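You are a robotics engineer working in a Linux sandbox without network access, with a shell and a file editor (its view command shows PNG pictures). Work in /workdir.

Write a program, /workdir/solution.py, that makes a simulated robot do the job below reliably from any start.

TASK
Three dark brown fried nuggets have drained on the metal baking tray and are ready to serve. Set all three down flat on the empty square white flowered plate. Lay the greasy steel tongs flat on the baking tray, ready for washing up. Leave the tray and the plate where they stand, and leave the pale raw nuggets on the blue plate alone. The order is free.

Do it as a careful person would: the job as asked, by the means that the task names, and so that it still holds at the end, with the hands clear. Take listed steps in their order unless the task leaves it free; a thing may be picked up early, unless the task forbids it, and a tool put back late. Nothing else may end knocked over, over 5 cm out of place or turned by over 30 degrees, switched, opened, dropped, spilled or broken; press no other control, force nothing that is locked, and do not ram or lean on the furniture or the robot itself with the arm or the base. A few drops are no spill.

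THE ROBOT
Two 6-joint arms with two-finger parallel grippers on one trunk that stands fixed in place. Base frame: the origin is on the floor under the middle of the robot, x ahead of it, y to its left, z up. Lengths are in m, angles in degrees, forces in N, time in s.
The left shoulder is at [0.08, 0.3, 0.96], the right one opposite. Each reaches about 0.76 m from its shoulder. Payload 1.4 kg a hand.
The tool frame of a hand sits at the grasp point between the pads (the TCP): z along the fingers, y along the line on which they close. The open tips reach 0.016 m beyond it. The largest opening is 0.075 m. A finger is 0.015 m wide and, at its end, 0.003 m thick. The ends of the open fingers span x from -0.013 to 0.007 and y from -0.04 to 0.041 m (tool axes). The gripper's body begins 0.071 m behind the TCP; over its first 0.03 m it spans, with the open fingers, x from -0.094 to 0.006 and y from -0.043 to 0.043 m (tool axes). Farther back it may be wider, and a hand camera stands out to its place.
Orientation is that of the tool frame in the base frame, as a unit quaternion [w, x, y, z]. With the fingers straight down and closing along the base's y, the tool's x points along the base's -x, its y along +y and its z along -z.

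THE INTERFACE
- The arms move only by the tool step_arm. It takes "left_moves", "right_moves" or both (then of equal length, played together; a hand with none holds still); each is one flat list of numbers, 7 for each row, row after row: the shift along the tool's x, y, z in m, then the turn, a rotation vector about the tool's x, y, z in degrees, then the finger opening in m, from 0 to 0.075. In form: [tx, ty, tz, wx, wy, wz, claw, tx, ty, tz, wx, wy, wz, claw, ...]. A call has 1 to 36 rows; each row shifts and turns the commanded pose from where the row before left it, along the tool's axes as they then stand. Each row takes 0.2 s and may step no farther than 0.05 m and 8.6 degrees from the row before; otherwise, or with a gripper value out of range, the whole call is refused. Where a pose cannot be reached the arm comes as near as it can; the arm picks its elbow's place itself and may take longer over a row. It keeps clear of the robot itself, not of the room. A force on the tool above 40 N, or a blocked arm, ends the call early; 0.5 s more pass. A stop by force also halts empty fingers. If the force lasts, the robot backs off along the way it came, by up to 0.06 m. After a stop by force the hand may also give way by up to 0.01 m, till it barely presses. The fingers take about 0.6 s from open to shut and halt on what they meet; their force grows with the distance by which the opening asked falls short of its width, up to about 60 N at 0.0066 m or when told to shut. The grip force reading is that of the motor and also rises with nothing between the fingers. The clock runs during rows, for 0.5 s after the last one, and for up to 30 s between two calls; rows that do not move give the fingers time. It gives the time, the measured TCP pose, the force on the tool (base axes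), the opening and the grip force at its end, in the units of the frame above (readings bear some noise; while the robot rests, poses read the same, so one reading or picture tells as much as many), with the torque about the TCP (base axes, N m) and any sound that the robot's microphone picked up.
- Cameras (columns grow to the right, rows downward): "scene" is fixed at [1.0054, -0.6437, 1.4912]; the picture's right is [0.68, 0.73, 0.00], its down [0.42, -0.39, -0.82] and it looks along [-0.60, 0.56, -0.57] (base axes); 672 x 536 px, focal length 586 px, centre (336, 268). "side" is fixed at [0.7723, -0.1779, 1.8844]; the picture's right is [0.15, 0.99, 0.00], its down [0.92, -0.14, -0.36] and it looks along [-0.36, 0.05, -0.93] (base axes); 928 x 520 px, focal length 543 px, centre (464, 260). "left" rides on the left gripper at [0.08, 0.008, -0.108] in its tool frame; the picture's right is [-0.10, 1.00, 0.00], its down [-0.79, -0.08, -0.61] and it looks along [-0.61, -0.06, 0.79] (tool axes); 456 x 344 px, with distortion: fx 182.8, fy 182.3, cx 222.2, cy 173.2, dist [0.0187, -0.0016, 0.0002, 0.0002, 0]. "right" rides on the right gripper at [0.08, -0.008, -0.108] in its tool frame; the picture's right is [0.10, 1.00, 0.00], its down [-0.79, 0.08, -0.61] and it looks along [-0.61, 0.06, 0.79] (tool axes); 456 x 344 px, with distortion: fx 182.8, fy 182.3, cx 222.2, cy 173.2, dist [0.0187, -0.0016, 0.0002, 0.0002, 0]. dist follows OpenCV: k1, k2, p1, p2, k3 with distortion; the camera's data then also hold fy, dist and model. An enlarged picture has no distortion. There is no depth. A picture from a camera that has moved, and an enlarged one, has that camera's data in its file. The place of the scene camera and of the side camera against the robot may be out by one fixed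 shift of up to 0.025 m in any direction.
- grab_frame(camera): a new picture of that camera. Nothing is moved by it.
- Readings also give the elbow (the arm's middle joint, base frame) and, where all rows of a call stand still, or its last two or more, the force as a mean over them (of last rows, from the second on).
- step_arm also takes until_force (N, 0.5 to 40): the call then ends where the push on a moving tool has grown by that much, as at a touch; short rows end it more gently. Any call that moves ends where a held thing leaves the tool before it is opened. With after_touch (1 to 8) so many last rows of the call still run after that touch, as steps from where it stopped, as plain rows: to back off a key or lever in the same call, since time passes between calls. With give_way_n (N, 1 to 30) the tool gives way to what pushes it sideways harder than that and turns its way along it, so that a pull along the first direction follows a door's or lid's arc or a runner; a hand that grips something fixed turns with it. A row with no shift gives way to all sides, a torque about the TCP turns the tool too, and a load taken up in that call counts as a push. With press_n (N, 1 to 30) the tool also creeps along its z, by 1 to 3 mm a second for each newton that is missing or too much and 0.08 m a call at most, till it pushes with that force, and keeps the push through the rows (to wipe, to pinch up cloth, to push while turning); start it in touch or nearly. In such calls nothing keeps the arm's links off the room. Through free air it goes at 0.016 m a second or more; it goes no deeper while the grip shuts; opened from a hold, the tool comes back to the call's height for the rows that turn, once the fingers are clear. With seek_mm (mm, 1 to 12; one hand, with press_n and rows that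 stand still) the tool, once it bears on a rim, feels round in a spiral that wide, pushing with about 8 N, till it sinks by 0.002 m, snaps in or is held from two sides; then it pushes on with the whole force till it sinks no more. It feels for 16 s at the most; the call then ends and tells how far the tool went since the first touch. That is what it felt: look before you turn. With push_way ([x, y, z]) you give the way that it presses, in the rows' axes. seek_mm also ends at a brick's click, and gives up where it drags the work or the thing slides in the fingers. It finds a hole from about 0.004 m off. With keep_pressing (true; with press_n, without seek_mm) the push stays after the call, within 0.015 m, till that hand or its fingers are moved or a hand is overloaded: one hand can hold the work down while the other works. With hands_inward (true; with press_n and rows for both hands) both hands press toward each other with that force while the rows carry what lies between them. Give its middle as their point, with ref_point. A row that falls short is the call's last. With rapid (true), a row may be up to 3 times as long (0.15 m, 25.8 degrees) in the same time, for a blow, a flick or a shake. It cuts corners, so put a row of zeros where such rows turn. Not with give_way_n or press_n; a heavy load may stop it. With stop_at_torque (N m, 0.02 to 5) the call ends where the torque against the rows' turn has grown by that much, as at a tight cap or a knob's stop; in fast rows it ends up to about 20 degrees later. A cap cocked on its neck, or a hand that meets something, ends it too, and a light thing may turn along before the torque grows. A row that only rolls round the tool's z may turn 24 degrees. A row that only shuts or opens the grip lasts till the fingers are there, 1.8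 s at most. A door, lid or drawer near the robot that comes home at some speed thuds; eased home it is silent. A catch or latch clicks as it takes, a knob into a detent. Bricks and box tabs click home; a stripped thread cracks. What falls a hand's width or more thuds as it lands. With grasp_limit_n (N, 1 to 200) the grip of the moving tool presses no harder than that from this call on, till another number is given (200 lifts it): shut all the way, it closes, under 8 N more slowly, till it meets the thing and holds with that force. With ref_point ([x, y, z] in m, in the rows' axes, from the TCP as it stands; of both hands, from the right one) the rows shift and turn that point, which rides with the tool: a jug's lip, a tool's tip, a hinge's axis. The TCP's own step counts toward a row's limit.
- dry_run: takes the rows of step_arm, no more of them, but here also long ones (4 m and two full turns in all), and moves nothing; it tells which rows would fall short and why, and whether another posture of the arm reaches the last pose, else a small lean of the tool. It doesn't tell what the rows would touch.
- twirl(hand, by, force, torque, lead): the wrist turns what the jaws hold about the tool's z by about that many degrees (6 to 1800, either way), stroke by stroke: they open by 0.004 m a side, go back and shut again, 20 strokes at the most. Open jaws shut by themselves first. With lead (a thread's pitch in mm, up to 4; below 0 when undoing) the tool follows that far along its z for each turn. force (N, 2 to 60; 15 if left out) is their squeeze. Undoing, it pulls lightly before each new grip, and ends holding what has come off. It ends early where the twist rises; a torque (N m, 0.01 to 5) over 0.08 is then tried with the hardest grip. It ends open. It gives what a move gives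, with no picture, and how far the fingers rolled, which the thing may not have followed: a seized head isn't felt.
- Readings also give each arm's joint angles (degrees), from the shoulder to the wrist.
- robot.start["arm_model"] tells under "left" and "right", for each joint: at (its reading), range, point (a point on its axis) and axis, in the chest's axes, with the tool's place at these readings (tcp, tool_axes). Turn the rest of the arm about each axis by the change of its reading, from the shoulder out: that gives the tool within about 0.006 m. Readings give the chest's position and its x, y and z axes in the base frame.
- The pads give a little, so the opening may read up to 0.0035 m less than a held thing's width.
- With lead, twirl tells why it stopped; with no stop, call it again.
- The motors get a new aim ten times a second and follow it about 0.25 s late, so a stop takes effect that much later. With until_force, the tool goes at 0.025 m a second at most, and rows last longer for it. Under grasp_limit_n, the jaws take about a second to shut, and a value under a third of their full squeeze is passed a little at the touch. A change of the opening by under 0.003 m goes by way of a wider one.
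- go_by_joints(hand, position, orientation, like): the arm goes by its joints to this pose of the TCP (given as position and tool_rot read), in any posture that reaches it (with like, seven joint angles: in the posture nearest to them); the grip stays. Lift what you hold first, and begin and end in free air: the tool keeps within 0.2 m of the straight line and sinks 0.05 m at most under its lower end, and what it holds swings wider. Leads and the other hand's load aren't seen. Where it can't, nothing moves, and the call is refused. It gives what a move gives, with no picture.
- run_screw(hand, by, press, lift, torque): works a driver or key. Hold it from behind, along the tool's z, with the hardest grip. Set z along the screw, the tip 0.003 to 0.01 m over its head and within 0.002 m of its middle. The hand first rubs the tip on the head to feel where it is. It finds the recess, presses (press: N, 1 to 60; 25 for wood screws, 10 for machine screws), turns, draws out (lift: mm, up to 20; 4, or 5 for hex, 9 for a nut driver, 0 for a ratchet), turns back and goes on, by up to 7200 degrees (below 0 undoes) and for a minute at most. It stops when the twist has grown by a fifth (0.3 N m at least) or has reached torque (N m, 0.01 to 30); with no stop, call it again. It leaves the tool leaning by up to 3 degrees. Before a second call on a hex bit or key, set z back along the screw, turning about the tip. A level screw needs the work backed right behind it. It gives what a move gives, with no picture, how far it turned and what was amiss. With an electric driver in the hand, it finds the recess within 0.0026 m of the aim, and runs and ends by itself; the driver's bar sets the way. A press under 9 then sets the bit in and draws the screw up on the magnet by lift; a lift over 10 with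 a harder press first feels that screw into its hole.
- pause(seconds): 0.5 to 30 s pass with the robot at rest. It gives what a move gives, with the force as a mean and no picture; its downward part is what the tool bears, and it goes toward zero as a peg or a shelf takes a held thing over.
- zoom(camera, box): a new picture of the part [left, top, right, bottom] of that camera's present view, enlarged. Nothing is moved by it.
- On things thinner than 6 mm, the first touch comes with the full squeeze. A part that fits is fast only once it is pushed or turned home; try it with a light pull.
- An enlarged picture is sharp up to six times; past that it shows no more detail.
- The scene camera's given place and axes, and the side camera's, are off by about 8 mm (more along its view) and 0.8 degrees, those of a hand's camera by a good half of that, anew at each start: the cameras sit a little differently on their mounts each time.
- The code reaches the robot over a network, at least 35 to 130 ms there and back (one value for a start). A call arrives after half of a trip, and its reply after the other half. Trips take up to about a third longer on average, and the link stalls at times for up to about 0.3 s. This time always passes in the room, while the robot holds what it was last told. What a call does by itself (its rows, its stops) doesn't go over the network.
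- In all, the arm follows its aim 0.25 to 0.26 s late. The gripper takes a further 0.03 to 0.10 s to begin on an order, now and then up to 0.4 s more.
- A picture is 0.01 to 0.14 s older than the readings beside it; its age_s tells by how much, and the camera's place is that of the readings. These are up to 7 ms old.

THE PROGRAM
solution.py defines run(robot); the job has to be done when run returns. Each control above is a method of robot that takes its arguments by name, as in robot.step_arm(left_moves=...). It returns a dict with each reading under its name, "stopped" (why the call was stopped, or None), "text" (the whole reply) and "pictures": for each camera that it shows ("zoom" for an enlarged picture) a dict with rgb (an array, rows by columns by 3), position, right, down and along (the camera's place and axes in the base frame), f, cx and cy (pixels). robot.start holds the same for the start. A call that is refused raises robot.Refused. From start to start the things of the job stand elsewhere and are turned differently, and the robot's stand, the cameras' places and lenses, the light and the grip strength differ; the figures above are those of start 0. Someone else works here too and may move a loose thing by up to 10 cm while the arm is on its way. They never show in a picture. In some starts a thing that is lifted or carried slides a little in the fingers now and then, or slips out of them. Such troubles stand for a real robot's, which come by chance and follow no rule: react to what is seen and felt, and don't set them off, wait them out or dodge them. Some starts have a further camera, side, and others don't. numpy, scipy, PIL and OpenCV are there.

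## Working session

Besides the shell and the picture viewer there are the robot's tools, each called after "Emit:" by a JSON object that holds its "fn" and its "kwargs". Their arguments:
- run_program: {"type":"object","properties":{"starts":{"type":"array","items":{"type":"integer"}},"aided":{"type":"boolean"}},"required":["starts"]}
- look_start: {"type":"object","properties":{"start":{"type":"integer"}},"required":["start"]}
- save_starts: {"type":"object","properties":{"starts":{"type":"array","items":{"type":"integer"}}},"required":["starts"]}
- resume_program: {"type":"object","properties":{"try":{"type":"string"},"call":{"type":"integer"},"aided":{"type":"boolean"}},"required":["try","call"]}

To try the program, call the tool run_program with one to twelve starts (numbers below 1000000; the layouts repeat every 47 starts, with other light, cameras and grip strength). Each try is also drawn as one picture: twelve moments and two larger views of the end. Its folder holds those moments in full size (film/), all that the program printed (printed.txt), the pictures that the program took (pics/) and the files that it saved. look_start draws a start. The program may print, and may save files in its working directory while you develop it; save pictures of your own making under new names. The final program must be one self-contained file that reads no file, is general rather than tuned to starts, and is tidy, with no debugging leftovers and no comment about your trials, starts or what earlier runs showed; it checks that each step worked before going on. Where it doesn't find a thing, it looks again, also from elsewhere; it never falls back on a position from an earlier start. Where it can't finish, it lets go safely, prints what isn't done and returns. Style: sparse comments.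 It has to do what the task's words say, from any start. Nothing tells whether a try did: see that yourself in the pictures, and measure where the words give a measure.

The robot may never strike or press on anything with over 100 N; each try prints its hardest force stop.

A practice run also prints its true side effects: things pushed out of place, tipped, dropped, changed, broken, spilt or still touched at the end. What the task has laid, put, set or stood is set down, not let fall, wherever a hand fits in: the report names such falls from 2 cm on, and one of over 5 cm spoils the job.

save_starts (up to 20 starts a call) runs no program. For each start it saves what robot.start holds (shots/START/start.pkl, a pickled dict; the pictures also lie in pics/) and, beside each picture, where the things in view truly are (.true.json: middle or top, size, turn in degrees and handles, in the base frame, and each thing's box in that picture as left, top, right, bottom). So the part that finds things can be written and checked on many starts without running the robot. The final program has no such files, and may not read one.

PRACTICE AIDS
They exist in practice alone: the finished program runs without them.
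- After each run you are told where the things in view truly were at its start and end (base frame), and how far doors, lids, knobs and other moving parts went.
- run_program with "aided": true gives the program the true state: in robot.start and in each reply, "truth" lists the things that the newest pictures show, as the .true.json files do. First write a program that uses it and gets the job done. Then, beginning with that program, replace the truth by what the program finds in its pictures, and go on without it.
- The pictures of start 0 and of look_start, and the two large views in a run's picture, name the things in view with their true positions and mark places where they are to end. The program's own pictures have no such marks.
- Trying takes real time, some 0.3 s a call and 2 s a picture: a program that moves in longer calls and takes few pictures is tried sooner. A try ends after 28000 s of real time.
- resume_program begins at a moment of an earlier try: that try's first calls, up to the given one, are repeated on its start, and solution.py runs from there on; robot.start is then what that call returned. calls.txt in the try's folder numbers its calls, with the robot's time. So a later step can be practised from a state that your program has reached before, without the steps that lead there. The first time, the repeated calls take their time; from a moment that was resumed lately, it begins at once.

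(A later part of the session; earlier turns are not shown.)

View /workdir/runs/032_start560985/film.png

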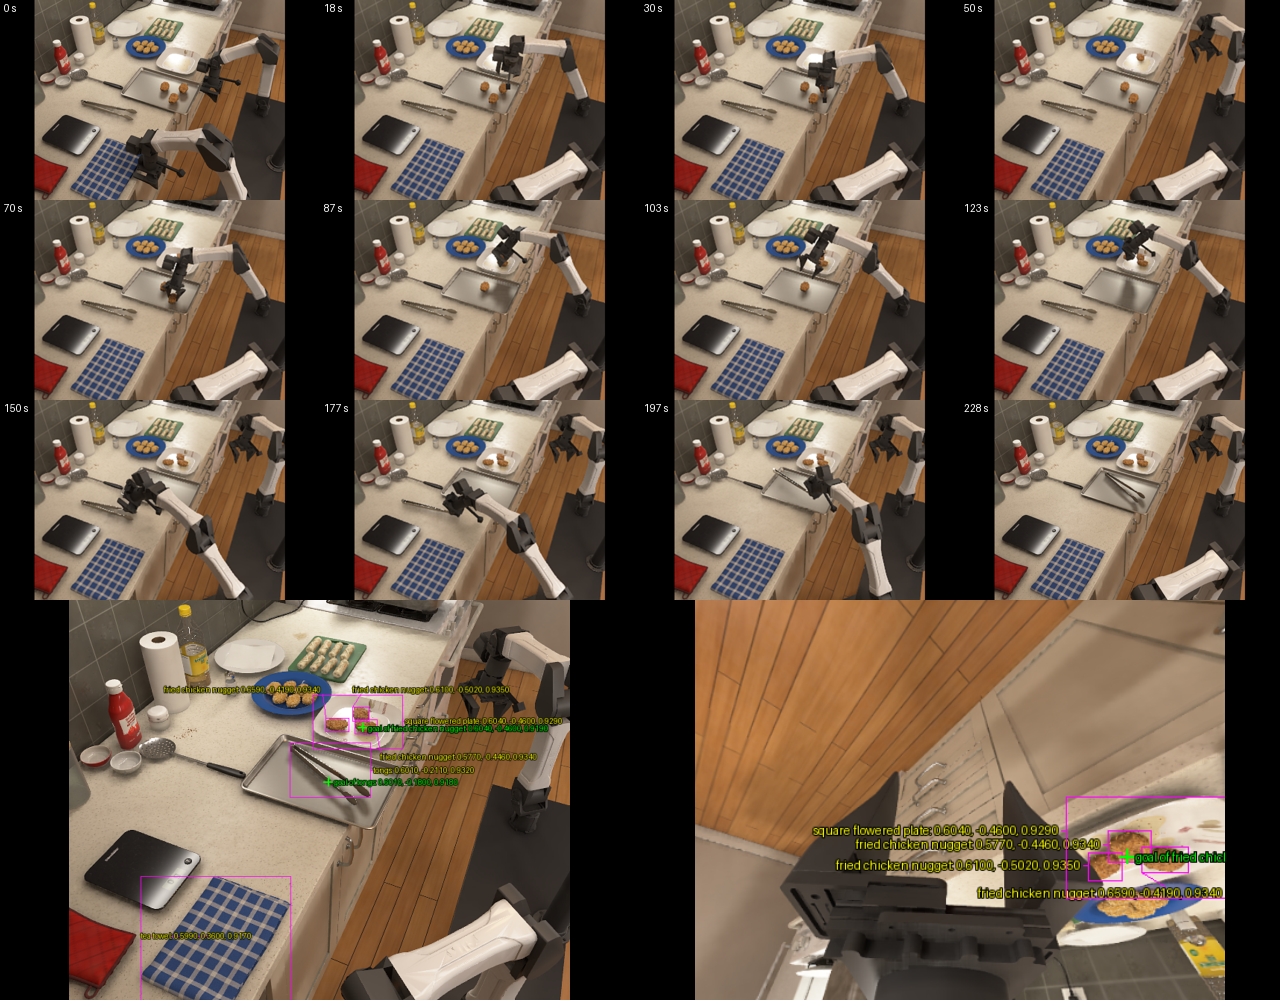

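```bash
cd /workdir; ls runs/032_start560985 runs/032_start560985/film; ls runs/032_start560985/pics | tail -8; cat runs/032_start229121/printed.txt
```

```text
runs/032_start560985:
calls.txt
film
film.png
pics
printed.txt
solution.py

runs/032_start560985/film:
00_0s.png
01_18s.png
02_30s.png
03_50s.png
04_70s.png
05_87s.png
06_103s.png
07_123s.png
08_150s.png
09_177s.png
10_197s.png
11_228s.png
172_side.json
172_side.png
187_side.json
187_side.png
188_zoom.json
188_zoom.png
189_side.json
189_side.png
Setback: the tongs are not where they were
Done: the nuggets are on the plate and the tongs on the tray.
```

```bash
cd /workdir; cat > dev/ends.py <<'E'
import glob,sys,json,os
import numpy as np, cv2
pat=sys.argv[1]; out=sys.argv[2]
tiles=[]
for d in sorted(glob.glob('/workdir/runs/'+pat), key=os.path.getmtime):
    fs=sorted(glob.glob(d+'/pics/*_side.png'))
    if not fs: fs=sorted(glob.glob(d+'/pics/*_scene.png'))
    im=cv2.imread(fs[-1]); 
    h,w=im.shape[:2]
    im=cv2.resize(im,(int(w*0.62),int(h*0.62)),interpolation=cv2.INTER_AREA)
    t=np.zeros((330,580,3),np.uint8); hh,ww=min(330,im.shape[0]),min(580,im.shape[1]); t[:hh,:ww]=im[:hh,:ww]
    cv2.putText(t,d.split('start')[-1],(5,20),0,0.7,(0,255,255),2)
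    tiles.append(t)
while len(tiles)%3: tiles.append(np.zeros_like(tiles[0]))
cv2.imwrite(out,np.vstack([np.hstack(tiles[i:i+3]) for i in range(0,len(tiles),3)]))
E
python3 dev/ends.py '032_*' /tmp/ends032.png; ls runs/032_start229121/pics | grep png | tr '\n' ' '; grep -n "grab_frame\|zoom" runs/032_start229121/calls.txt | cut -c1-120 | tail -32
```

```text
000_left.png 000_right.png 000_scene.png 000_side.png 009_side.png 014_right.png 017_right.png 043_side.png 053_side.png 057_right.png 075_side.png 086_side.png 093_right.png 113_side.png 123_side.png 124_side.png 125_zoom.png 130_left.png 136_left.png 139_side.png 140_zoom.png 145_left.png 150_left.png 159_left.png 163_left.png 165_side.png 166_left.png 168_side.png 169_left.png 171_side.png 172_left.png 175_side.png 176_left.png 178_side.png 179_left.png 181_side.png 182_left.png 184_side.png 185_left.png 187_side.png 188_left.png 190_side.png 191_left.png 194_side.png 204_side.png 205_zoom.png 206_side.png 101:101 165.1 s grab_frame
102:102 170.5 s zoom
106:106 179.3 s grab_frame
111:111 187.6 s grab_frame
114:114 193.7 s grab_frame
115:115 200.1 s zoom
119:119 209.9 s grab_frame
123:123 217.1 s grab_frame
131:131 228.9 s grab_frame
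135:135 233.5 s grab_frame
137:137 234.8 s grab_frame
138:138 235.3 s grab_frame
140:140 236.7 s grab_frame
141:141 237.1 s grab_frame
143:143 238.4 s grab_frame
144:144 239.4 s grab_frame
146:146 240.7 s grab_frame
147:147 241.8 s grab_frame
149:149 243.1 s grab_frame
150:150 243.9 s grab_frame
152:152 245.4 s grab_frame
153:153 246.3 s grab_frame
155:155 247.7 s grab_frame
156:156 248.1 s grab_frame
158:158 249.5 s grab_frame
159:159 249.9 s grab_frame
161:161 251.3 s grab_frame
162:162 251.7 s grab_frame
164:164 253.3 s grab_frame
173:173 269.2 s grab_frame
174:174 275.0 s zoom
175:175 275.9 s grab_frame
```

View /tmp/ends032.png

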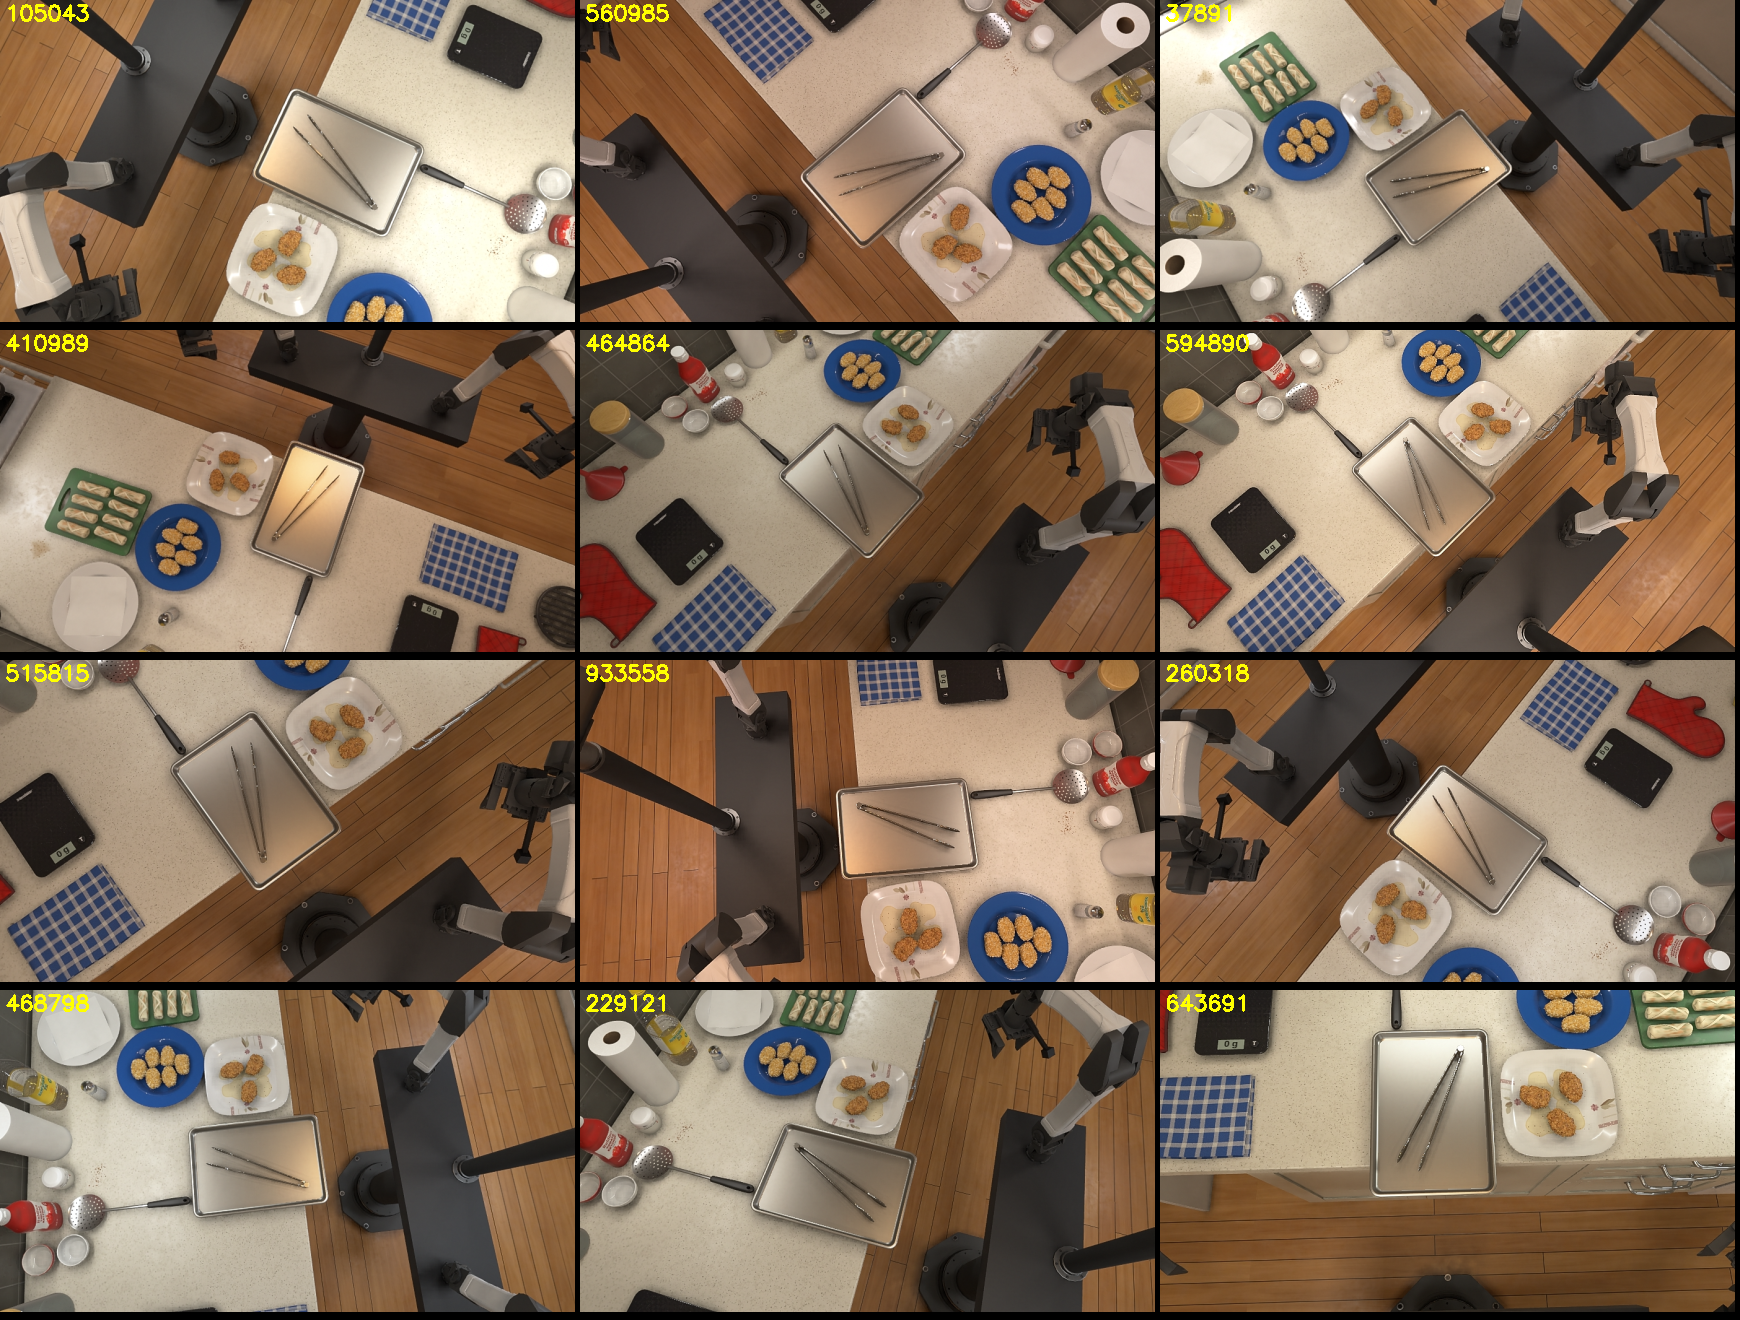

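Emit:
{"fn": "run_program", "kwargs": {"starts": [907420,9912,922588,525112,106378,482051,551982,476067,745093,491036,289250,745801]}}

```text
start 907420: the program ran to its end; ended at 235 s after 159 calls; force stops 0; side effects: none; picture: runs/033_start907420/film.png
truly, at the start (base frame, m): fried chicken nugget middle [0.54, -0.18, 0.934], turned -90.0 degrees; nugget plate top [0.655, -0.41, 0.919], turned -90.0 degrees; fried chicken nugget middle [0.56, -0.08, 0.933], turned -90.0 degrees; fried chicken nugget middle [0.64, -0.15, 0.933], turned -90.0 degrees; tongs middle [0.766, 0.139, 0.928], turned 24.0 degrees; baking sheet top [0.65, -0.13, 0.918], turned 0.0 degrees; tea towel middle [0.649, 0.41, 0.917]; square flowered plate middle [0.655, -0.41, 0.929], turned -90.0 degrees; baking tray middle [0.65, -0.13, 0.923], turned 0.0 degrees; kitchen scale tare button middle [0.819, 0.275, 0.933], slid to -0.0 (shut 0.0, open 0.002); left cupboard door middle [0.572, 0.145, 0.513], turned to 0.0 degrees (shut 0.0, open 108.0)
truly, at the end (base frame, m): fried chicken nugget middle [0.642, -0.462, 0.935], turned -173.0 degrees; nugget plate top [0.655, -0.411, 0.919], turned -90.0 degrees; fried chicken nugget middle [0.663, -0.353, 0.934], turned -166.0 degrees; fried chicken nugget middle [0.591, -0.408, 0.934], turned -128.0 degrees; tongs middle [0.652, -0.114, 0.932], turned -27.0 degrees; baking sheet top [0.65, -0.13, 0.918], turned 0.0 degrees; tea towel middle [0.649, 0.41, 0.917]; square flowered plate middle [0.655, -0.411, 0.929], turned -90.0 degrees
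truly, parts that move: kitchen scale tare button slides from 0 (shut) to 2 (open) mm: -0 at the start, -0 to -0 on the way, -0 at the end; left cupboard door turns from 0 (shut) to 108 (open) degrees: 0 at the start, 0 to 0 on the way, 0 at the end; right cupboard door turns from 0 (shut) to 108 (open) degrees: 0 at the start, 0 to 0 on the way, 0 at the end
Done: the nuggets are on the plate and the tongs on the tray.

start 9912: the program ran to its end; ended at 228 s after 153 calls; force stops 0; side effects: none; picture: runs/033_start9912/film.png
truly, at the start (base frame, m): fried chicken nugget middle [0.54, -0.18, 0.934], turned -90.0 degrees; nugget plate top [0.655, -0.41, 0.919], turned -90.0 degrees; fried chicken nugget middle [0.56, -0.08, 0.933], turned -90.0 degrees; fried chicken nugget middle [0.64, -0.15, 0.933], turned -90.0 degrees; tongs middle [0.804, 0.079, 0.928], turned -7.0 degrees; baking sheet top [0.65, -0.13, 0.918], turned 0.0 degrees; tea towel middle [0.649, 0.41, 0.917]; square flowered plate middle [0.655, -0.41, 0.929], turned -90.0 degrees; baking tray middle [0.65, -0.13, 0.923], turned 0.0 degrees; kitchen scale tare button middle [0.819, 0.275, 0.933], slid to -0.0 (shut 0.0, open 0.002); left cupboard door middle [0.572, 0.145, 0.513], turned to 0.0 degrees (shut 0.0, open 108.0)
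truly, at the end (base frame, m): fried chicken nugget middle [0.646, -0.456, 0.935], turned -54.0 degrees; nugget plate top [0.655, -0.41, 0.919], turned -90.0 degrees; fried chicken nugget middle [0.669, -0.369, 0.934], turned 175.0 degrees; fried chicken nugget middle [0.597, -0.388, 0.934], turned -110.0 degrees; tongs middle [0.644, -0.118, 0.932], turned -27.0 degrees; baking sheet top [0.65, -0.13, 0.918], turned 0.0 degrees; tea towel middle [0.649, 0.41, 0.917]; square flowered plate middle [0.655, -0.41, 0.929], turned -90.0 degrees
truly, parts that move: kitchen scale tare button slides from 0 (shut) to 2 (open) mm: -0 at the start, -0 to -0 on the way, -0 at the end; left cupboard door turns from 0 (shut) to 108 (open) degrees: 0 at the start, 0 to 0 on the way, 0 at the end; right cupboard door turns from 0 (shut) to 108 (open) degrees: 0 at the start, 0 to 0 on the way, 0 at the end
Done: the nuggets are on the plate and the tongs on the tray.

start 922588: the program ran to its end; ended at 302 s after 196 calls; force stops 0; side effects: none; picture: runs/033_start922588/film.png
truly, at the start (base frame, m): fried chicken nugget middle [0.49, -0.03, 0.934], turned -90.0 degrees; nugget plate top [0.605, -0.26, 0.919], turned -90.0 degrees; fried chicken nugget middle [0.51, 0.07, 0.933], turned -90.0 degrees; fried chicken nugget middle [0.59, 0.0, 0.933], turned -90.0 degrees; tongs middle [0.701, 0.329, 0.928], turned -9.0 degrees; baking sheet top [0.6, 0.02, 0.918], turned 0.0 degrees; square flowered plate middle [0.605, -0.26, 0.929], turned -90.0 degrees; tea towel middle [0.599, 0.56, 0.917]; baking tray middle [0.6, 0.02, 0.923], turned 0.0 degrees; left cupboard door middle [0.522, 0.295, 0.513], turned to 0.0 degrees (shut 0.0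, open 108.0); kitchen scale tare button middle [0.769, 0.425, 0.933], slid to -0.0 (shut 0.0, open 0.002)
truly, at the end (base frame, m): fried chicken nugget middle [0.642, -0.275, 0.935], turned -164.0 degrees; nugget plate top [0.604, -0.257, 0.919], turned -90.0 degrees; fried chicken nugget middle [0.566, -0.28, 0.934], turned -120.0 degrees; fried chicken nugget middle [0.585, -0.194, 0.934], turned -156.0 degrees; tongs middle [0.602, 0.048, 0.932], turned -24.0 degrees; baking sheet top [0.6, 0.02, 0.918], turned 0.0 degrees; tea towel middle [0.599, 0.56, 0.917]; square flowered plate middle [0.604, -0.257, 0.929], turned -90.0 degrees
truly, parts that move: left cupboard door turns from 0 (shut) to 108 (open) degrees: 0 at the start, 0 to 0 on the way, 0 at the end; kitchen scale tare button slides from 0 (shut) to 2 (open) mm: -0 at the start, -0 to -0 on the way, -0 at the end; right cupboard door turns from 0 (shut) to 108 (open) degrees: 0 at the start, 0 to 0 on the way, 0 at the end
Setback: the nugget may have been moved
Done: the nuggets are on the plate and the tongs on the tray.

start 525112: the program ran to its end; ended at 302 s after 189 calls; force stops 1, the hardest at 40 N; side effects: none; picture: runs/033_start525112/film.png
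truly, at the start (base frame, m): fried chicken nugget middle [0.49, -0.03, 0.934], turned -90.0 degrees; nugget plate top [0.573, -0.29, 0.919], turned 177.0 degrees; fried chicken nugget middle [0.51, 0.07, 0.933], turned -90.0 degrees; fried chicken nugget middle [0.59, 0.0, 0.933], turned -90.0 degrees; tongs middle [0.595, 0.253, 0.928], turned -173.0 degrees; baking sheet top [0.6, 0.02, 0.918], turned 0.0 degrees; square flowered plate middle [0.573, -0.29, 0.929], turned 177.0 degrees; tea towel middle [0.599, 0.56, 0.917]; baking tray middle [0.6, 0.02, 0.923], turned 0.0 degrees; left cupboard door middle [0.522, 0.295, 0.513], turned to 0.0 degrees (shut 0.0, open 108.0); kitchen scale tare button middle [0.769, 0.425, 0.933], slid to -0.0 (shut 0.0, open 0.002)
truly, at the end (base frame, m): fried chicken nugget middle [0.611, -0.324, 0.935], turned -151.0 degrees; nugget plate top [0.572, -0.289, 0.919], turned 178.0 degrees; fried chicken nugget middle [0.599, -0.252, 0.934], turned -112.0 degrees; fried chicken nugget middle [0.53, -0.298, 0.934], turned -94.0 degrees; tongs middle [0.597, 0.01, 0.932], turned 155.0 degrees; baking sheet top [0.6, 0.02, 0.918], turned 0.0 degrees; tea towel middle [0.599, 0.56, 0.917]; square flowered plate middle [0.572, -0.289, 0.929], turned 178.0 degrees
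truly, parts that move: left cupboard door turns from 0 (shut) to 108 (open) degrees: 0 at the start, 0 to 0 on the way, 0 at the end; kitchen scale tare button slides from 0 (shut) to 2 (open) mm: -0 at the start, -0 to -0 on the way, -0 at the end; right cupboard door turns from 0 (shut) to 108 (open) degrees: 0 at the start, 0 to 0 on the way, 0 at the end
Setback: the left hand was stopped: stopped in row 1 (left hand): the force on the tool passed its limit at 40 N (the readings are from after the stop); the commanded pose is now the measured one
Done: the nuggets are on the plate and the tongs on the tray.

start 106378: the program ran to its end; ended at 249 s after 158 calls; force stops 0; side effects: none; picture: runs/033_start106378/film.png
truly, at the start (base frame, m): fried chicken nugget middle [0.49, -0.08, 0.934], turned -90.0 degrees; nugget plate top [0.605, -0.31, 0.919], turned -90.0 degrees; fried chicken nugget middle [0.51, 0.02, 0.933], turned -90.0 degrees; fried chicken nugget middle [0.59, -0.05, 0.933], turned -90.0 degrees; tongs middle [0.677, 0.178, 0.928], turned -180.0 degrees; baking sheet top [0.6, -0.03, 0.918], turned 0.0 degrees; tea towel middle [0.599, 0.51, 0.917]; square flowered plate middle [0.605, -0.31, 0.929], turned -90.0 degrees; kitchen scale tare button middle [0.769, 0.375, 0.933], slid to -0.0 (shut 0.0, open 0.002); baking tray middle [0.6, -0.03, 0.923], turned 0.0 degrees; left cupboard door middle [0.522, 0.245, 0.513], turned to 0.0 degrees (shut 0.0, open 108.0); right cupboard door middle [0.522, -0.211, 0.513], turned to 0.0 degrees (shut 0.0, open 108.0)
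truly, at the end (base frame, m): fried chicken nugget middle [0.636, -0.341, 0.935], turned -168.0 degrees; nugget plate top [0.606, -0.31, 0.919], turned -90.0 degrees; fried chicken nugget middle [0.606, -0.259, 0.934], turned -125.0 degrees; fried chicken nugget middle [0.569, -0.329, 0.934], turned -138.0 degrees; tongs middle [0.6, -0.05, 0.932], turned 156.0 degrees; baking sheet top [0.6, -0.03, 0.918], turned 0.0 degrees; tea towel middle [0.599, 0.51, 0.917]; square flowered plate middle [0.606, -0.31, 0.929], turned -90.0 degrees
truly, parts that move: kitchen scale tare button slides from 0 (shut) to 2 (open) mm: -0 at the start, -0 to -0 on the way, -0 at the end; left cupboard door turns from 0 (shut) to 108 (open) degrees: 0 at the start, 0 to 0 on the way, 0 at the end; right cupboard door turns from 0 (shut) to 108 (open) degrees: 0 at the start, 0 to 0 on the way, 0 at the end
Done: the nuggets are on the plate and the tongs on the tray.

start 482051: the program ran to its end; ended at 329 s after 195 calls; force stops 0; side effects: none; picture: runs/033_start482051/film.png
truly, at the start (base frame, m): fried chicken nugget middle [0.49, 0.07, 0.934], turned -90.0 degrees; nugget plate top [0.605, -0.16, 0.919], turned -90.0 degrees; fried chicken nugget middle [0.51, 0.17, 0.933], turned -90.0 degrees; fried chicken nugget middle [0.59, 0.1, 0.933], turned -90.0 degrees; tongs middle [0.701, 0.378, 0.928], turned -156.0 degrees; baking sheet top [0.6, 0.12, 0.918], turned 0.0 degrees; square flowered plate middle [0.605, -0.16, 0.929], turned -90.0 degrees; baking tray middle [0.6, 0.12, 0.923], turned 0.0 degrees; left cupboard door middle [0.522, 0.395, 0.513], turned to 0.0 degrees (shut 0.0, open 108.0)
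truly, at the end (base frame, m): fried chicken nugget middle [0.641, -0.199, 0.935], turned -121.0 degrees; nugget plate top [0.606, -0.16, 0.919], turned -90.0 degrees; fried chicken nugget middle [0.609, -0.114, 0.934], turned -144.0 degrees; fried chicken nugget middle [0.56, -0.184, 0.934], turned -121.0 degrees; tongs middle [0.602, 0.113, 0.932], turned -156.0 degrees; baking sheet top [0.6, 0.12, 0.918], turned 0.0 degrees; tea towel middle [0.599, 0.66, 0.917]
truly, parts that move: left cupboard door turns from 0 (shut) to 108 (open) degrees: 0 at the start, 0 to 0 on the way, 0 at the end; right cupboard door turns from 0 (shut) to 108 (open) degrees: 0 at the start, 0 to 0 on the way, 0 at the end; kitchen scale tare button slides from 0 (shut) to 2 (open) mm: -0 at the start, -0 to -0 on the way, -0 at the end
Done: the nuggets are on the plate and the tongs on the tray.

start 551982: the program ran to its end; ended at 338 s after 194 calls; force stops 0; side effects: none; picture: runs/033_start551982/film.png
truly, at the start (base frame, m): fried chicken nugget middle [0.49, 0.07, 0.934], turned -90.0 degrees; nugget plate top [0.575, -0.179, 0.919], turned 97.0 degrees; fried chicken nugget middle [0.51, 0.17, 0.933], turned -90.0 degrees; fried chicken nugget middle [0.59, 0.1, 0.933], turned -90.0 degrees; tongs middle [0.645, 0.353, 0.928], turned 4.0 degrees; baking sheet top [0.6, 0.12, 0.918], turned 0.0 degrees; square flowered plate middle [0.575, -0.179, 0.929], turned 97.0 degrees; baking tray middle [0.6, 0.12, 0.923], turned 0.0 degrees; left cupboard door middle [0.522, 0.395, 0.513], turned to 0.0 degrees (shut 0.0, open 108.0)
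truly, at the end (base frame, m): fried chicken nugget middle [0.626, -0.208, 0.935], turned -129.0 degrees; nugget plate top [0.577, -0.179, 0.919], turned 97.0 degrees; fried chicken nugget middle [0.596, -0.134, 0.934], turned -143.0 degrees; fried chicken nugget middle [0.537, -0.201, 0.934], turned -117.0 degrees; tongs middle [0.6, 0.149, 0.932], turned -26.0 degrees; baking sheet top [0.601, 0.12, 0.918], turned 0.0 degrees; tea towel middle [0.599, 0.66, 0.917]
truly, parts that move: left cupboard door turns from 0 (shut) to 108 (open) degrees: 0 at the start, 0 to 0 on the way, 0 at the end; right cupboard door turns from 0 (shut) to 108 (open) degrees: 0 at the start, 0 to 0 on the way, 0 at the end; kitchen scale tare button slides from 0 (shut) to 2 (open) mm: -0 at the start, -0 to -0 on the way, -0 at the end
Done: the nuggets are on the plate and the tongs on the tray.

start 476067: the program ran to its end; ended at 237 s after 150 calls; force stops 0; side effects: none; picture: runs/033_start476067/film.png
truly, at the start (base frame, m): fried chicken nugget middle [0.49, -0.13, 0.934], turned -90.0 degrees; nugget plate top [0.578, -0.417, 0.919], turned -82.0 degrees; fried chicken nugget middle [0.51, -0.03, 0.933], turned -90.0 degrees; fried chicken nugget middle [0.59, -0.1, 0.933], turned -90.0 degrees; tongs middle [0.66, 0.178, 0.928], turned -24.0 degrees; baking sheet top [0.6, -0.08, 0.918], turned 0.0 degrees; tea towel middle [0.599, 0.46, 0.917]; square flowered plate middle [0.578, -0.417, 0.929], turned -82.0 degrees; baking tray middle [0.6, -0.08, 0.923], turned 0.0 degrees; kitchen scale tare button middle [0.769, 0.325, 0.933], slid to -0.0 (shut 0.0, open 0.002); left cupboard door middle [0.522, 0.195, 0.513], turned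 to 0.0 degrees (shut 0.0, open 108.0); right cupboard door middle [0.522, -0.261, 0.513], turned to 0.0 degrees (shut 0.0, open 108.0)
truly, at the end (base frame, m): fried chicken nugget middle [0.634, -0.433, 0.935], turned -178.0 degrees; nugget plate top [0.579, -0.418, 0.919], turned -82.0 degrees; fried chicken nugget middle [0.559, -0.444, 0.934], turned -135.0 degrees; fried chicken nugget middle [0.591, -0.369, 0.934], turned -102.0 degrees; tongs middle [0.605, -0.058, 0.932], turned -25.0 degrees; baking sheet top [0.6, -0.08, 0.918], turned 0.0 degrees; square flowered plate middle [0.579, -0.418, 0.929], turned -82.0 degrees; tea towel middle [0.599, 0.46, 0.917]
truly, parts that move: kitchen scale tare button slides from 0 (shut) to 2 (open) mm: -0 at the start, -0 to -0 on the way, -0 at the end; left cupboard door turns from 0 (shut) to 108 (open) degrees: 0 at the start, 0 to 0 on the way, 0 at the end; right cupboard door turns from 0 (shut) to 108 (open) degrees: 0 at the start, 0 to 0 on the way, 0 at the end
Done: the nuggets are on the plate and the tongs on the tray.

start 745093: the program ran to its end; ended at 250 s after 172 calls; force stops 0; side effects: none; picture: runs/033_start745093/film.png
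truly, at the start (base frame, m): fried chicken nugget middle [0.44, -0.18, 0.934], turned -90.0 degrees; nugget plate top [0.555, -0.41, 0.919], turned -90.0 degrees; fried chicken nugget middle [0.46, -0.08, 0.933], turned -90.0 degrees; fried chicken nugget middle [0.54, -0.15, 0.933], turned -90.0 degrees; tongs middle [0.565, 0.162, 0.928], turned -163.0 degrees; baking sheet top [0.55, -0.13, 0.918], turned 0.0 degrees; tea towel middle [0.549, 0.41, 0.917]; square flowered plate middle [0.555, -0.41, 0.929], turned -90.0 degrees; baking tray middle [0.55, -0.13, 0.923], turned 0.0 degrees; right cupboard door middle [0.472, -0.311, 0.513], turned to 0.0 degrees (shut 0.0, open 108.0); kitchen scale tare button middle [0.719, 0.275, 0.933], slid to -0.0 (shut 0.0, open 0.002); left cupboard door middle [0.472, 0.145, 0.513], turned to 0.0 degrees (shut 0.0, open 108.0)
truly, at the end (base frame, m): fried chicken nugget middle [0.602, -0.429, 0.935], turned -56.0 degrees; nugget plate top [0.557, -0.414, 0.919], turned -89.0 degrees; fried chicken nugget middle [0.527, -0.428, 0.934], turned -155.0 degrees; fried chicken nugget middle [0.575, -0.352, 0.934], turned -117.0 degrees; tongs middle [0.548, -0.139, 0.932], turned 156.0 degrees; baking sheet top [0.55, -0.13, 0.918], turned 0.0 degrees; tea towel middle [0.549, 0.41, 0.917]; square flowered plate middle [0.557, -0.414, 0.929], turned -89.0 degrees; trivet middle [0.59, 0.72, 0.923], turned -90.0 degrees
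truly, parts that move: right cupboard door turns from 0 (shut) to 108 (open) degrees: 0 at the start, 0 to 0 on the way, 0 at the end; kitchen scale tare button slides from 0 (shut) to 2 (open) mm: -0 at the start, -0 to -0 on the way, -0 at the end; left cupboard door turns from 0 (shut) to 108 (open) degrees: 0 at the start, 0 to 0 on the way, 0 at the end
Done: the nuggets are on the plate and the tongs on the tray.

start 491036: the program ran to its end; ended at 247 s after 163 calls; force stops 0; side effects: none; picture: runs/033_start491036/film.png
truly, at the start (base frame, m): fried chicken nugget middle [0.39, -0.13, 0.934], turned -90.0 degrees; nugget plate top [0.476, -0.419, 0.919], turned -85.0 degrees; fried chicken nugget middle [0.41, -0.03, 0.933], turned -90.0 degrees; fried chicken nugget middle [0.49, -0.1, 0.933], turned -90.0 degrees; tongs middle [0.659, 0.2, 0.928], turned 17.0 degrees; baking sheet top [0.5, -0.08, 0.918], turned 0.0 degrees; square flowered plate middle [0.476, -0.419, 0.929], turned -85.0 degrees; tea towel middle [0.499, 0.46, 0.917]; kitchen scale tare button middle [0.669, 0.325, 0.933], slid to -0.0 (shut 0.0, open 0.002); baking tray middle [0.5, -0.08, 0.923], turned 0.0 degrees
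truly, at the end (base frame, m): fried chicken nugget middle [0.509, -0.463, 0.935], turned -160.0 degrees; nugget plate top [0.476, -0.419, 0.919], turned -85.0 degrees; fried chicken nugget middle [0.519, -0.388, 0.934], turned -133.0 degrees; fried chicken nugget middle [0.446, -0.416, 0.934], turned -129.0 degrees; tongs middle [0.507, -0.052, 0.932], turned -23.0 degrees; baking sheet top [0.5, -0.081, 0.918], turned 0.0 degrees; square flowered plate middle [0.476, -0.419, 0.929], turned -85.0 degrees; tea towel middle [0.499, 0.46, 0.917]
truly, parts that move: kitchen scale tare button slides from 0 (shut) to 2 (open) mm: -0 at the start, -0 to -0 on the way, -0 at the end; right cupboard door turns from 0 (shut) to 108 (open) degrees: 0 at the start, 0 to 0 on the way, 0 at the end
Done: the nuggets are on the plate and the tongs on the tray.

start 289250: the program ran to its end; ended at 329 s after 199 calls; force stops 0; side effects: none; picture: runs/033_start289250/film.png
truly, at the start (base frame, m): fried chicken nugget middle [0.49, 0.07, 0.934], turned -90.0 degrees; nugget plate top [0.605, -0.16, 0.919], turned -90.0 degrees; fried chicken nugget middle [0.51, 0.17, 0.933], turned -90.0 degrees; fried chicken nugget middle [0.59, 0.1, 0.933], turned -90.0 degrees; tongs middle [0.729, 0.378, 0.928], turned 1.0 degrees; baking sheet top [0.6, 0.12, 0.918], turned 0.0 degrees; square flowered plate middle [0.605, -0.16, 0.929], turned -90.0 degrees; baking tray middle [0.6, 0.12, 0.923], turned 0.0 degrees; left cupboard door middle [0.522, 0.395, 0.513], turned to 0.0 degrees (shut 0.0, open 108.0)
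truly, at the end (base frame, m): fried chicken nugget middle [0.631, -0.202, 0.935], turned -144.0 degrees; nugget plate top [0.605, -0.16, 0.919], turned -90.0 degrees; fried chicken nugget middle [0.61, -0.111, 0.934], turned 22.0 degrees; fried chicken nugget middle [0.556, -0.169, 0.934], turned -136.0 degrees; tongs middle [0.602, 0.15, 0.932], turned -24.0 degrees; baking sheet top [0.601, 0.12, 0.918], turned 0.0 degrees; tea towel middle [0.599, 0.66, 0.917]
truly, parts that move: left cupboard door turns from 0 (shut) to 108 (open) degrees: 0 at the start, 0 to 0 on the way, 0 at the end; right cupboard door turns from 0 (shut) to 108 (open) degrees: 0 at the start, 0 to 0 on the way, 0 at the end; kitchen scale tare button slides from 0 (shut) to 2 (open) mm: -0 at the start, -0 to -0 on the way, -0 at the end
Done: the nuggets are on the plate and the tongs on the tray.

start 745801: the program ran to its end; ended at 246 s after 157 calls; force stops 0; side effects: none; picture: runs/033_start745801/film.png
truly, at the start (base frame, m): fried chicken nugget middle [0.49, -0.13, 0.934], turned -90.0 degrees; nugget plate top [0.605, -0.36, 0.919], turned -90.0 degrees; fried chicken nugget middle [0.51, -0.03, 0.933], turned -90.0 degrees; fried chicken nugget middle [0.59, -0.1, 0.933], turned -90.0 degrees; tongs middle [0.623, 0.19, 0.928], turned 177.0 degrees; baking sheet top [0.6, -0.08, 0.918], turned 0.0 degrees; square flowered plate middle [0.605, -0.36, 0.929], turned -90.0 degrees; tea towel middle [0.599, 0.46, 0.917]; baking tray middle [0.6, -0.08, 0.923], turned 0.0 degrees; right cupboard door middle [0.522, -0.261, 0.513], turned to 0.0 degrees (shut 0.0, open 108.0); left cupboard door middle [0.522, 0.195, 0.513], turned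 to 0.0 degrees (shut 0.0, open 108.0)
truly, at the end (base frame, m): fried chicken nugget middle [0.636, -0.4, 0.935], turned -170.0 degrees; nugget plate top [0.605, -0.36, 0.919], turned -90.0 degrees; fried chicken nugget middle [0.64, -0.318, 0.934], turned -153.0 degrees; fried chicken nugget middle [0.563, -0.36, 0.934], turned -101.0 degrees; tongs middle [0.597, -0.093, 0.932], turned 156.0 degrees; baking sheet top [0.6, -0.08, 0.918], turned 0.0 degrees; tea towel middle [0.599, 0.46, 0.917]; square flowered plate middle [0.605, -0.36, 0.929], turned -90.0 degrees
truly, parts that move: right cupboard door turns from 0 (shut) to 108 (open) degrees: 0 at the start, 0 to 0 on the way, 0 at the end; left cupboard door turns from 0 (shut) to 108 (open) degrees: 0 at the start, 0 to 0 on the way, 0 at the end; kitchen scale tare button slides from 0 (shut) to 2 (open) mm: -0 at the start, -0 to -0 on the way, -0 at the end
Done: the nuggets are on the plate and the tongs on the tray.
```

```bash
cd /workdir; python3 dev/ends.py '033_*' /tmp/ends033.png; d=runs/033_start525112; cat $d/calls.txt | cut -c1-200 | awk '{printf "%s | ", $0} NR%4==0{print ""}' | head -60; ls $d/pics | grep png | tr '\n' ' '; ls $d/film
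```

```text
1 1.5 s step_arm | 2 3.3 s step_arm | 3 5.9 s step_arm | 4 7.1 s step_arm | 
5 8.9 s step_arm | 6 11.5 s step_arm | 7 11.6 s grab_frame | 8 22.9 s step_arm | 
9 24.1 s step_arm | 10 25.1 s step_arm | 11 26.2 s step_arm | 12 26.2 s grab_frame | 
13 27.7 s step_arm | 14 28.7 s step_arm | 15 28.8 s grab_frame | 16 30.6 s step_arm | 
17 31.6 s step_arm | 18 33.5 s step_arm | 19 34.6 s step_arm | 20 35.6 s step_arm | 
21 39.0 s step_arm | 22 40.9 s step_arm | 23 42.0 s step_arm | 24 43.4 s step_arm | 
25 44.5 s step_arm | 26 45.8 s step_arm | 27 47.0 s step_arm | 28 48.2 s step_arm | 
29 49.4 s step_arm | 30 50.6 s step_arm | 31 50.6 s grab_frame | 32 53.0 s step_arm | 
33 54.7 s step_arm | 34 56.8 s step_arm | 35 57.7 s step_arm | 36 62.1 s step_arm | 
37 62.2 s grab_frame | 38 71.7 s step_arm | 39 72.6 s step_arm | 40 73.6 s step_arm | 
41 74.8 s step_arm | 42 74.9 s grab_frame | 43 76.4 s step_arm | 44 77.4 s step_arm | 
45 78.4 s step_arm | 46 78.5 s grab_frame | 47 80.5 s step_arm | 48 81.5 s step_arm | 
49 83.3 s step_arm | 50 84.3 s step_arm | 51 85.3 s step_arm | 52 88.9 s step_arm | 
53 90.7 s step_arm | 54 91.9 s step_arm | 55 93.1 s step_arm | 56 94.8 s step_arm | 
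57 96.0 s step_arm | 58 97.2 s step_arm | 59 98.4 s step_arm | 60 99.6 s step_arm | 
61 99.7 s grab_frame | 62 102.0 s step_arm | 63 103.0 s step_arm | 64 104.0 s step_arm | 
65 105.8 s step_arm | 66 107.8 s step_arm | 67 108.8 s step_arm | 68 114.3 s step_arm | 
69 114.4 s grab_frame | 70 123.3 s step_arm | 71 124.3 s step_arm | 72 125.3 s step_arm | 
73 125.3 s grab_frame | 74 127.5 s step_arm | 75 129.3 s step_arm | 76 130.3 s step_arm | 
77 131.3 s step_arm | 78 134.7 s step_arm | 79 137.3 s step_arm | 80 138.5 s step_arm | 
81 140.1 s step_arm | 82 141.5 s step_arm | 83 142.9 s step_arm | 84 144.3 s step_arm | 
85 145.7 s step_arm | 86 147.1 s step_arm | 87 147.2 s grab_frame | 88 149.4 s step_arm | 
89 150.6 s step_arm | 90 151.6 s step_arm | 91 153.8 s step_arm | 92 155.8 s step_arm | 
93 156.8 s step_arm | 94 162.8 s step_arm | 95 162.9 s grab_frame | 96 164.9 s grab_frame | 
97 170.7 s zoom | 98 178.0 s step_arm | 99 179.2 s step_arm | 100 180.2 s step_arm | 
101 180.3 s grab_frame | 102 186.5 s step_arm | 103 187.5 s step_arm | 104 188.5 s step_arm | 
105 188.6 s grab_frame | 106 190.8 s step_arm | 107 192.2 s step_arm | 108 193.2 s step_arm | 
109 194.2 s step_arm | 110 195.2 s step_arm | 111 197.0 s step_arm | 112 198.2 s step_arm | 
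113 199.2 s step_arm | 114 201.2 s step_arm | 115 202.8 s step_arm | 116 202.9 s grab_frame | 
117 205.7 s step_arm | 118 206.9 s step_arm | 119 207.0 s grab_frame | 120 209.4 s step_arm | 
121 211.4 s step_arm | 122 212.6 s step_arm | 123 213.6 s step_arm | 124 214.6 s step_arm | 
125 215.4 s step_arm | 126 216.8 s step_arm | 127 220.6 s step_arm | 128 220.7 s grab_frame | 
129 226.8 s zoom | 130 234.0 s step_arm | 131 235.0 s step_arm | 132 236.0 s step_arm | 
133 236.1 s grab_frame | 134 241.8 s step_arm | 135 242.8 s step_arm | 136 243.8 s step_arm | 
137 243.9 s grab_frame | 138 246.3 s step_arm | 139 247.7 s step_arm | 140 249.5 s step_arm | 
141 250.7 s step_arm | 142 251.7 s step_arm | 143 253.7 s step_arm | 144 255.3 s step_arm | 
145 255.3 s grab_frame | 146 257.4 s step_arm | 147 258.8 s step_arm | 148 259.8 s step_arm | 
149 259.9 s grab_frame | 150 261.1 s step_arm | 151 261.2 s grab_frame | 152 261.7 s grab_frame | 
153 263.0 s step_arm | 154 263.1 s grab_frame | 155 263.4 s grab_frame | 156 264.7 s step_arm | 
157 264.8 s grab_frame | 158 265.2 s grab_frame | 159 266.5 s step_arm | 160 266.6 s grab_frame | 
161 266.9 s grab_frame | 162 268.3 s step_arm | 163 268.4 s grab_frame | 164 268.7 s grab_frame | 
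165 270.2 s step_arm | 166 270.3 s grab_frame | 167 271.0 s grab_frame | 168 272.4 s step_arm | 
169 272.5 s grab_frame | 170 273.3 s grab_frame | 171 274.6 s step_arm | 172 274.6 s grab_frame | 
173 275.4 s grab_frame | 174 276.6 s step_arm | 175 276.7 s grab_frame | 176 277.2 s grab_frame | 
177 278.4 s step_arm | 178 278.5 s grab_frame | 179 281.1 s step_arm | 180 282.1 s step_arm | 
181 283.1 s step_arm | 182 284.1 s step_arm | 183 286.3 s step_arm | 184 288.3 s step_arm | 
185 289.3 s step_arm | 186 294.4 s step_arm | 187 294.5 s grab_frame | 188 300.9 s zoom | 
189 301.9 s grab_frame | 000_left.png 000_right.png 000_scene.png 000_side.png 009_side.png 015_right.png 019_right.png 038_side.png 046_side.png 052_right.png 057_right.png 075_side.png 086_side.png 091_right.png 108_side.png 118_side.png 119_side.png 120_zoom.png 125_left.png 130_left.png 142_left.png 145_left.png 156_side.png 157_zoom.png 162_left.png 166_left.png 175_left.png 179_left.png 182_side.png 183_left.png 185_side.png 186_left.png 188_side.png 189_left.png 191_side.png 192_left.png 194_side.png 195_left.png 197_side.png 198_left.png 200_side.png 201_left.png 203_side.png 204_left.png 207_side.png 208_left.png 210_side.png 220_side.png 221_zoom.png 222_side.png 00_0s.png
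01_23s.png
02_41s.png
03_62s.png
04_83s.png
05_102s.png
06_130s.png
07_154s.png
08_188s.png
09_221s.png
10_261s.png
11_302s.png
```

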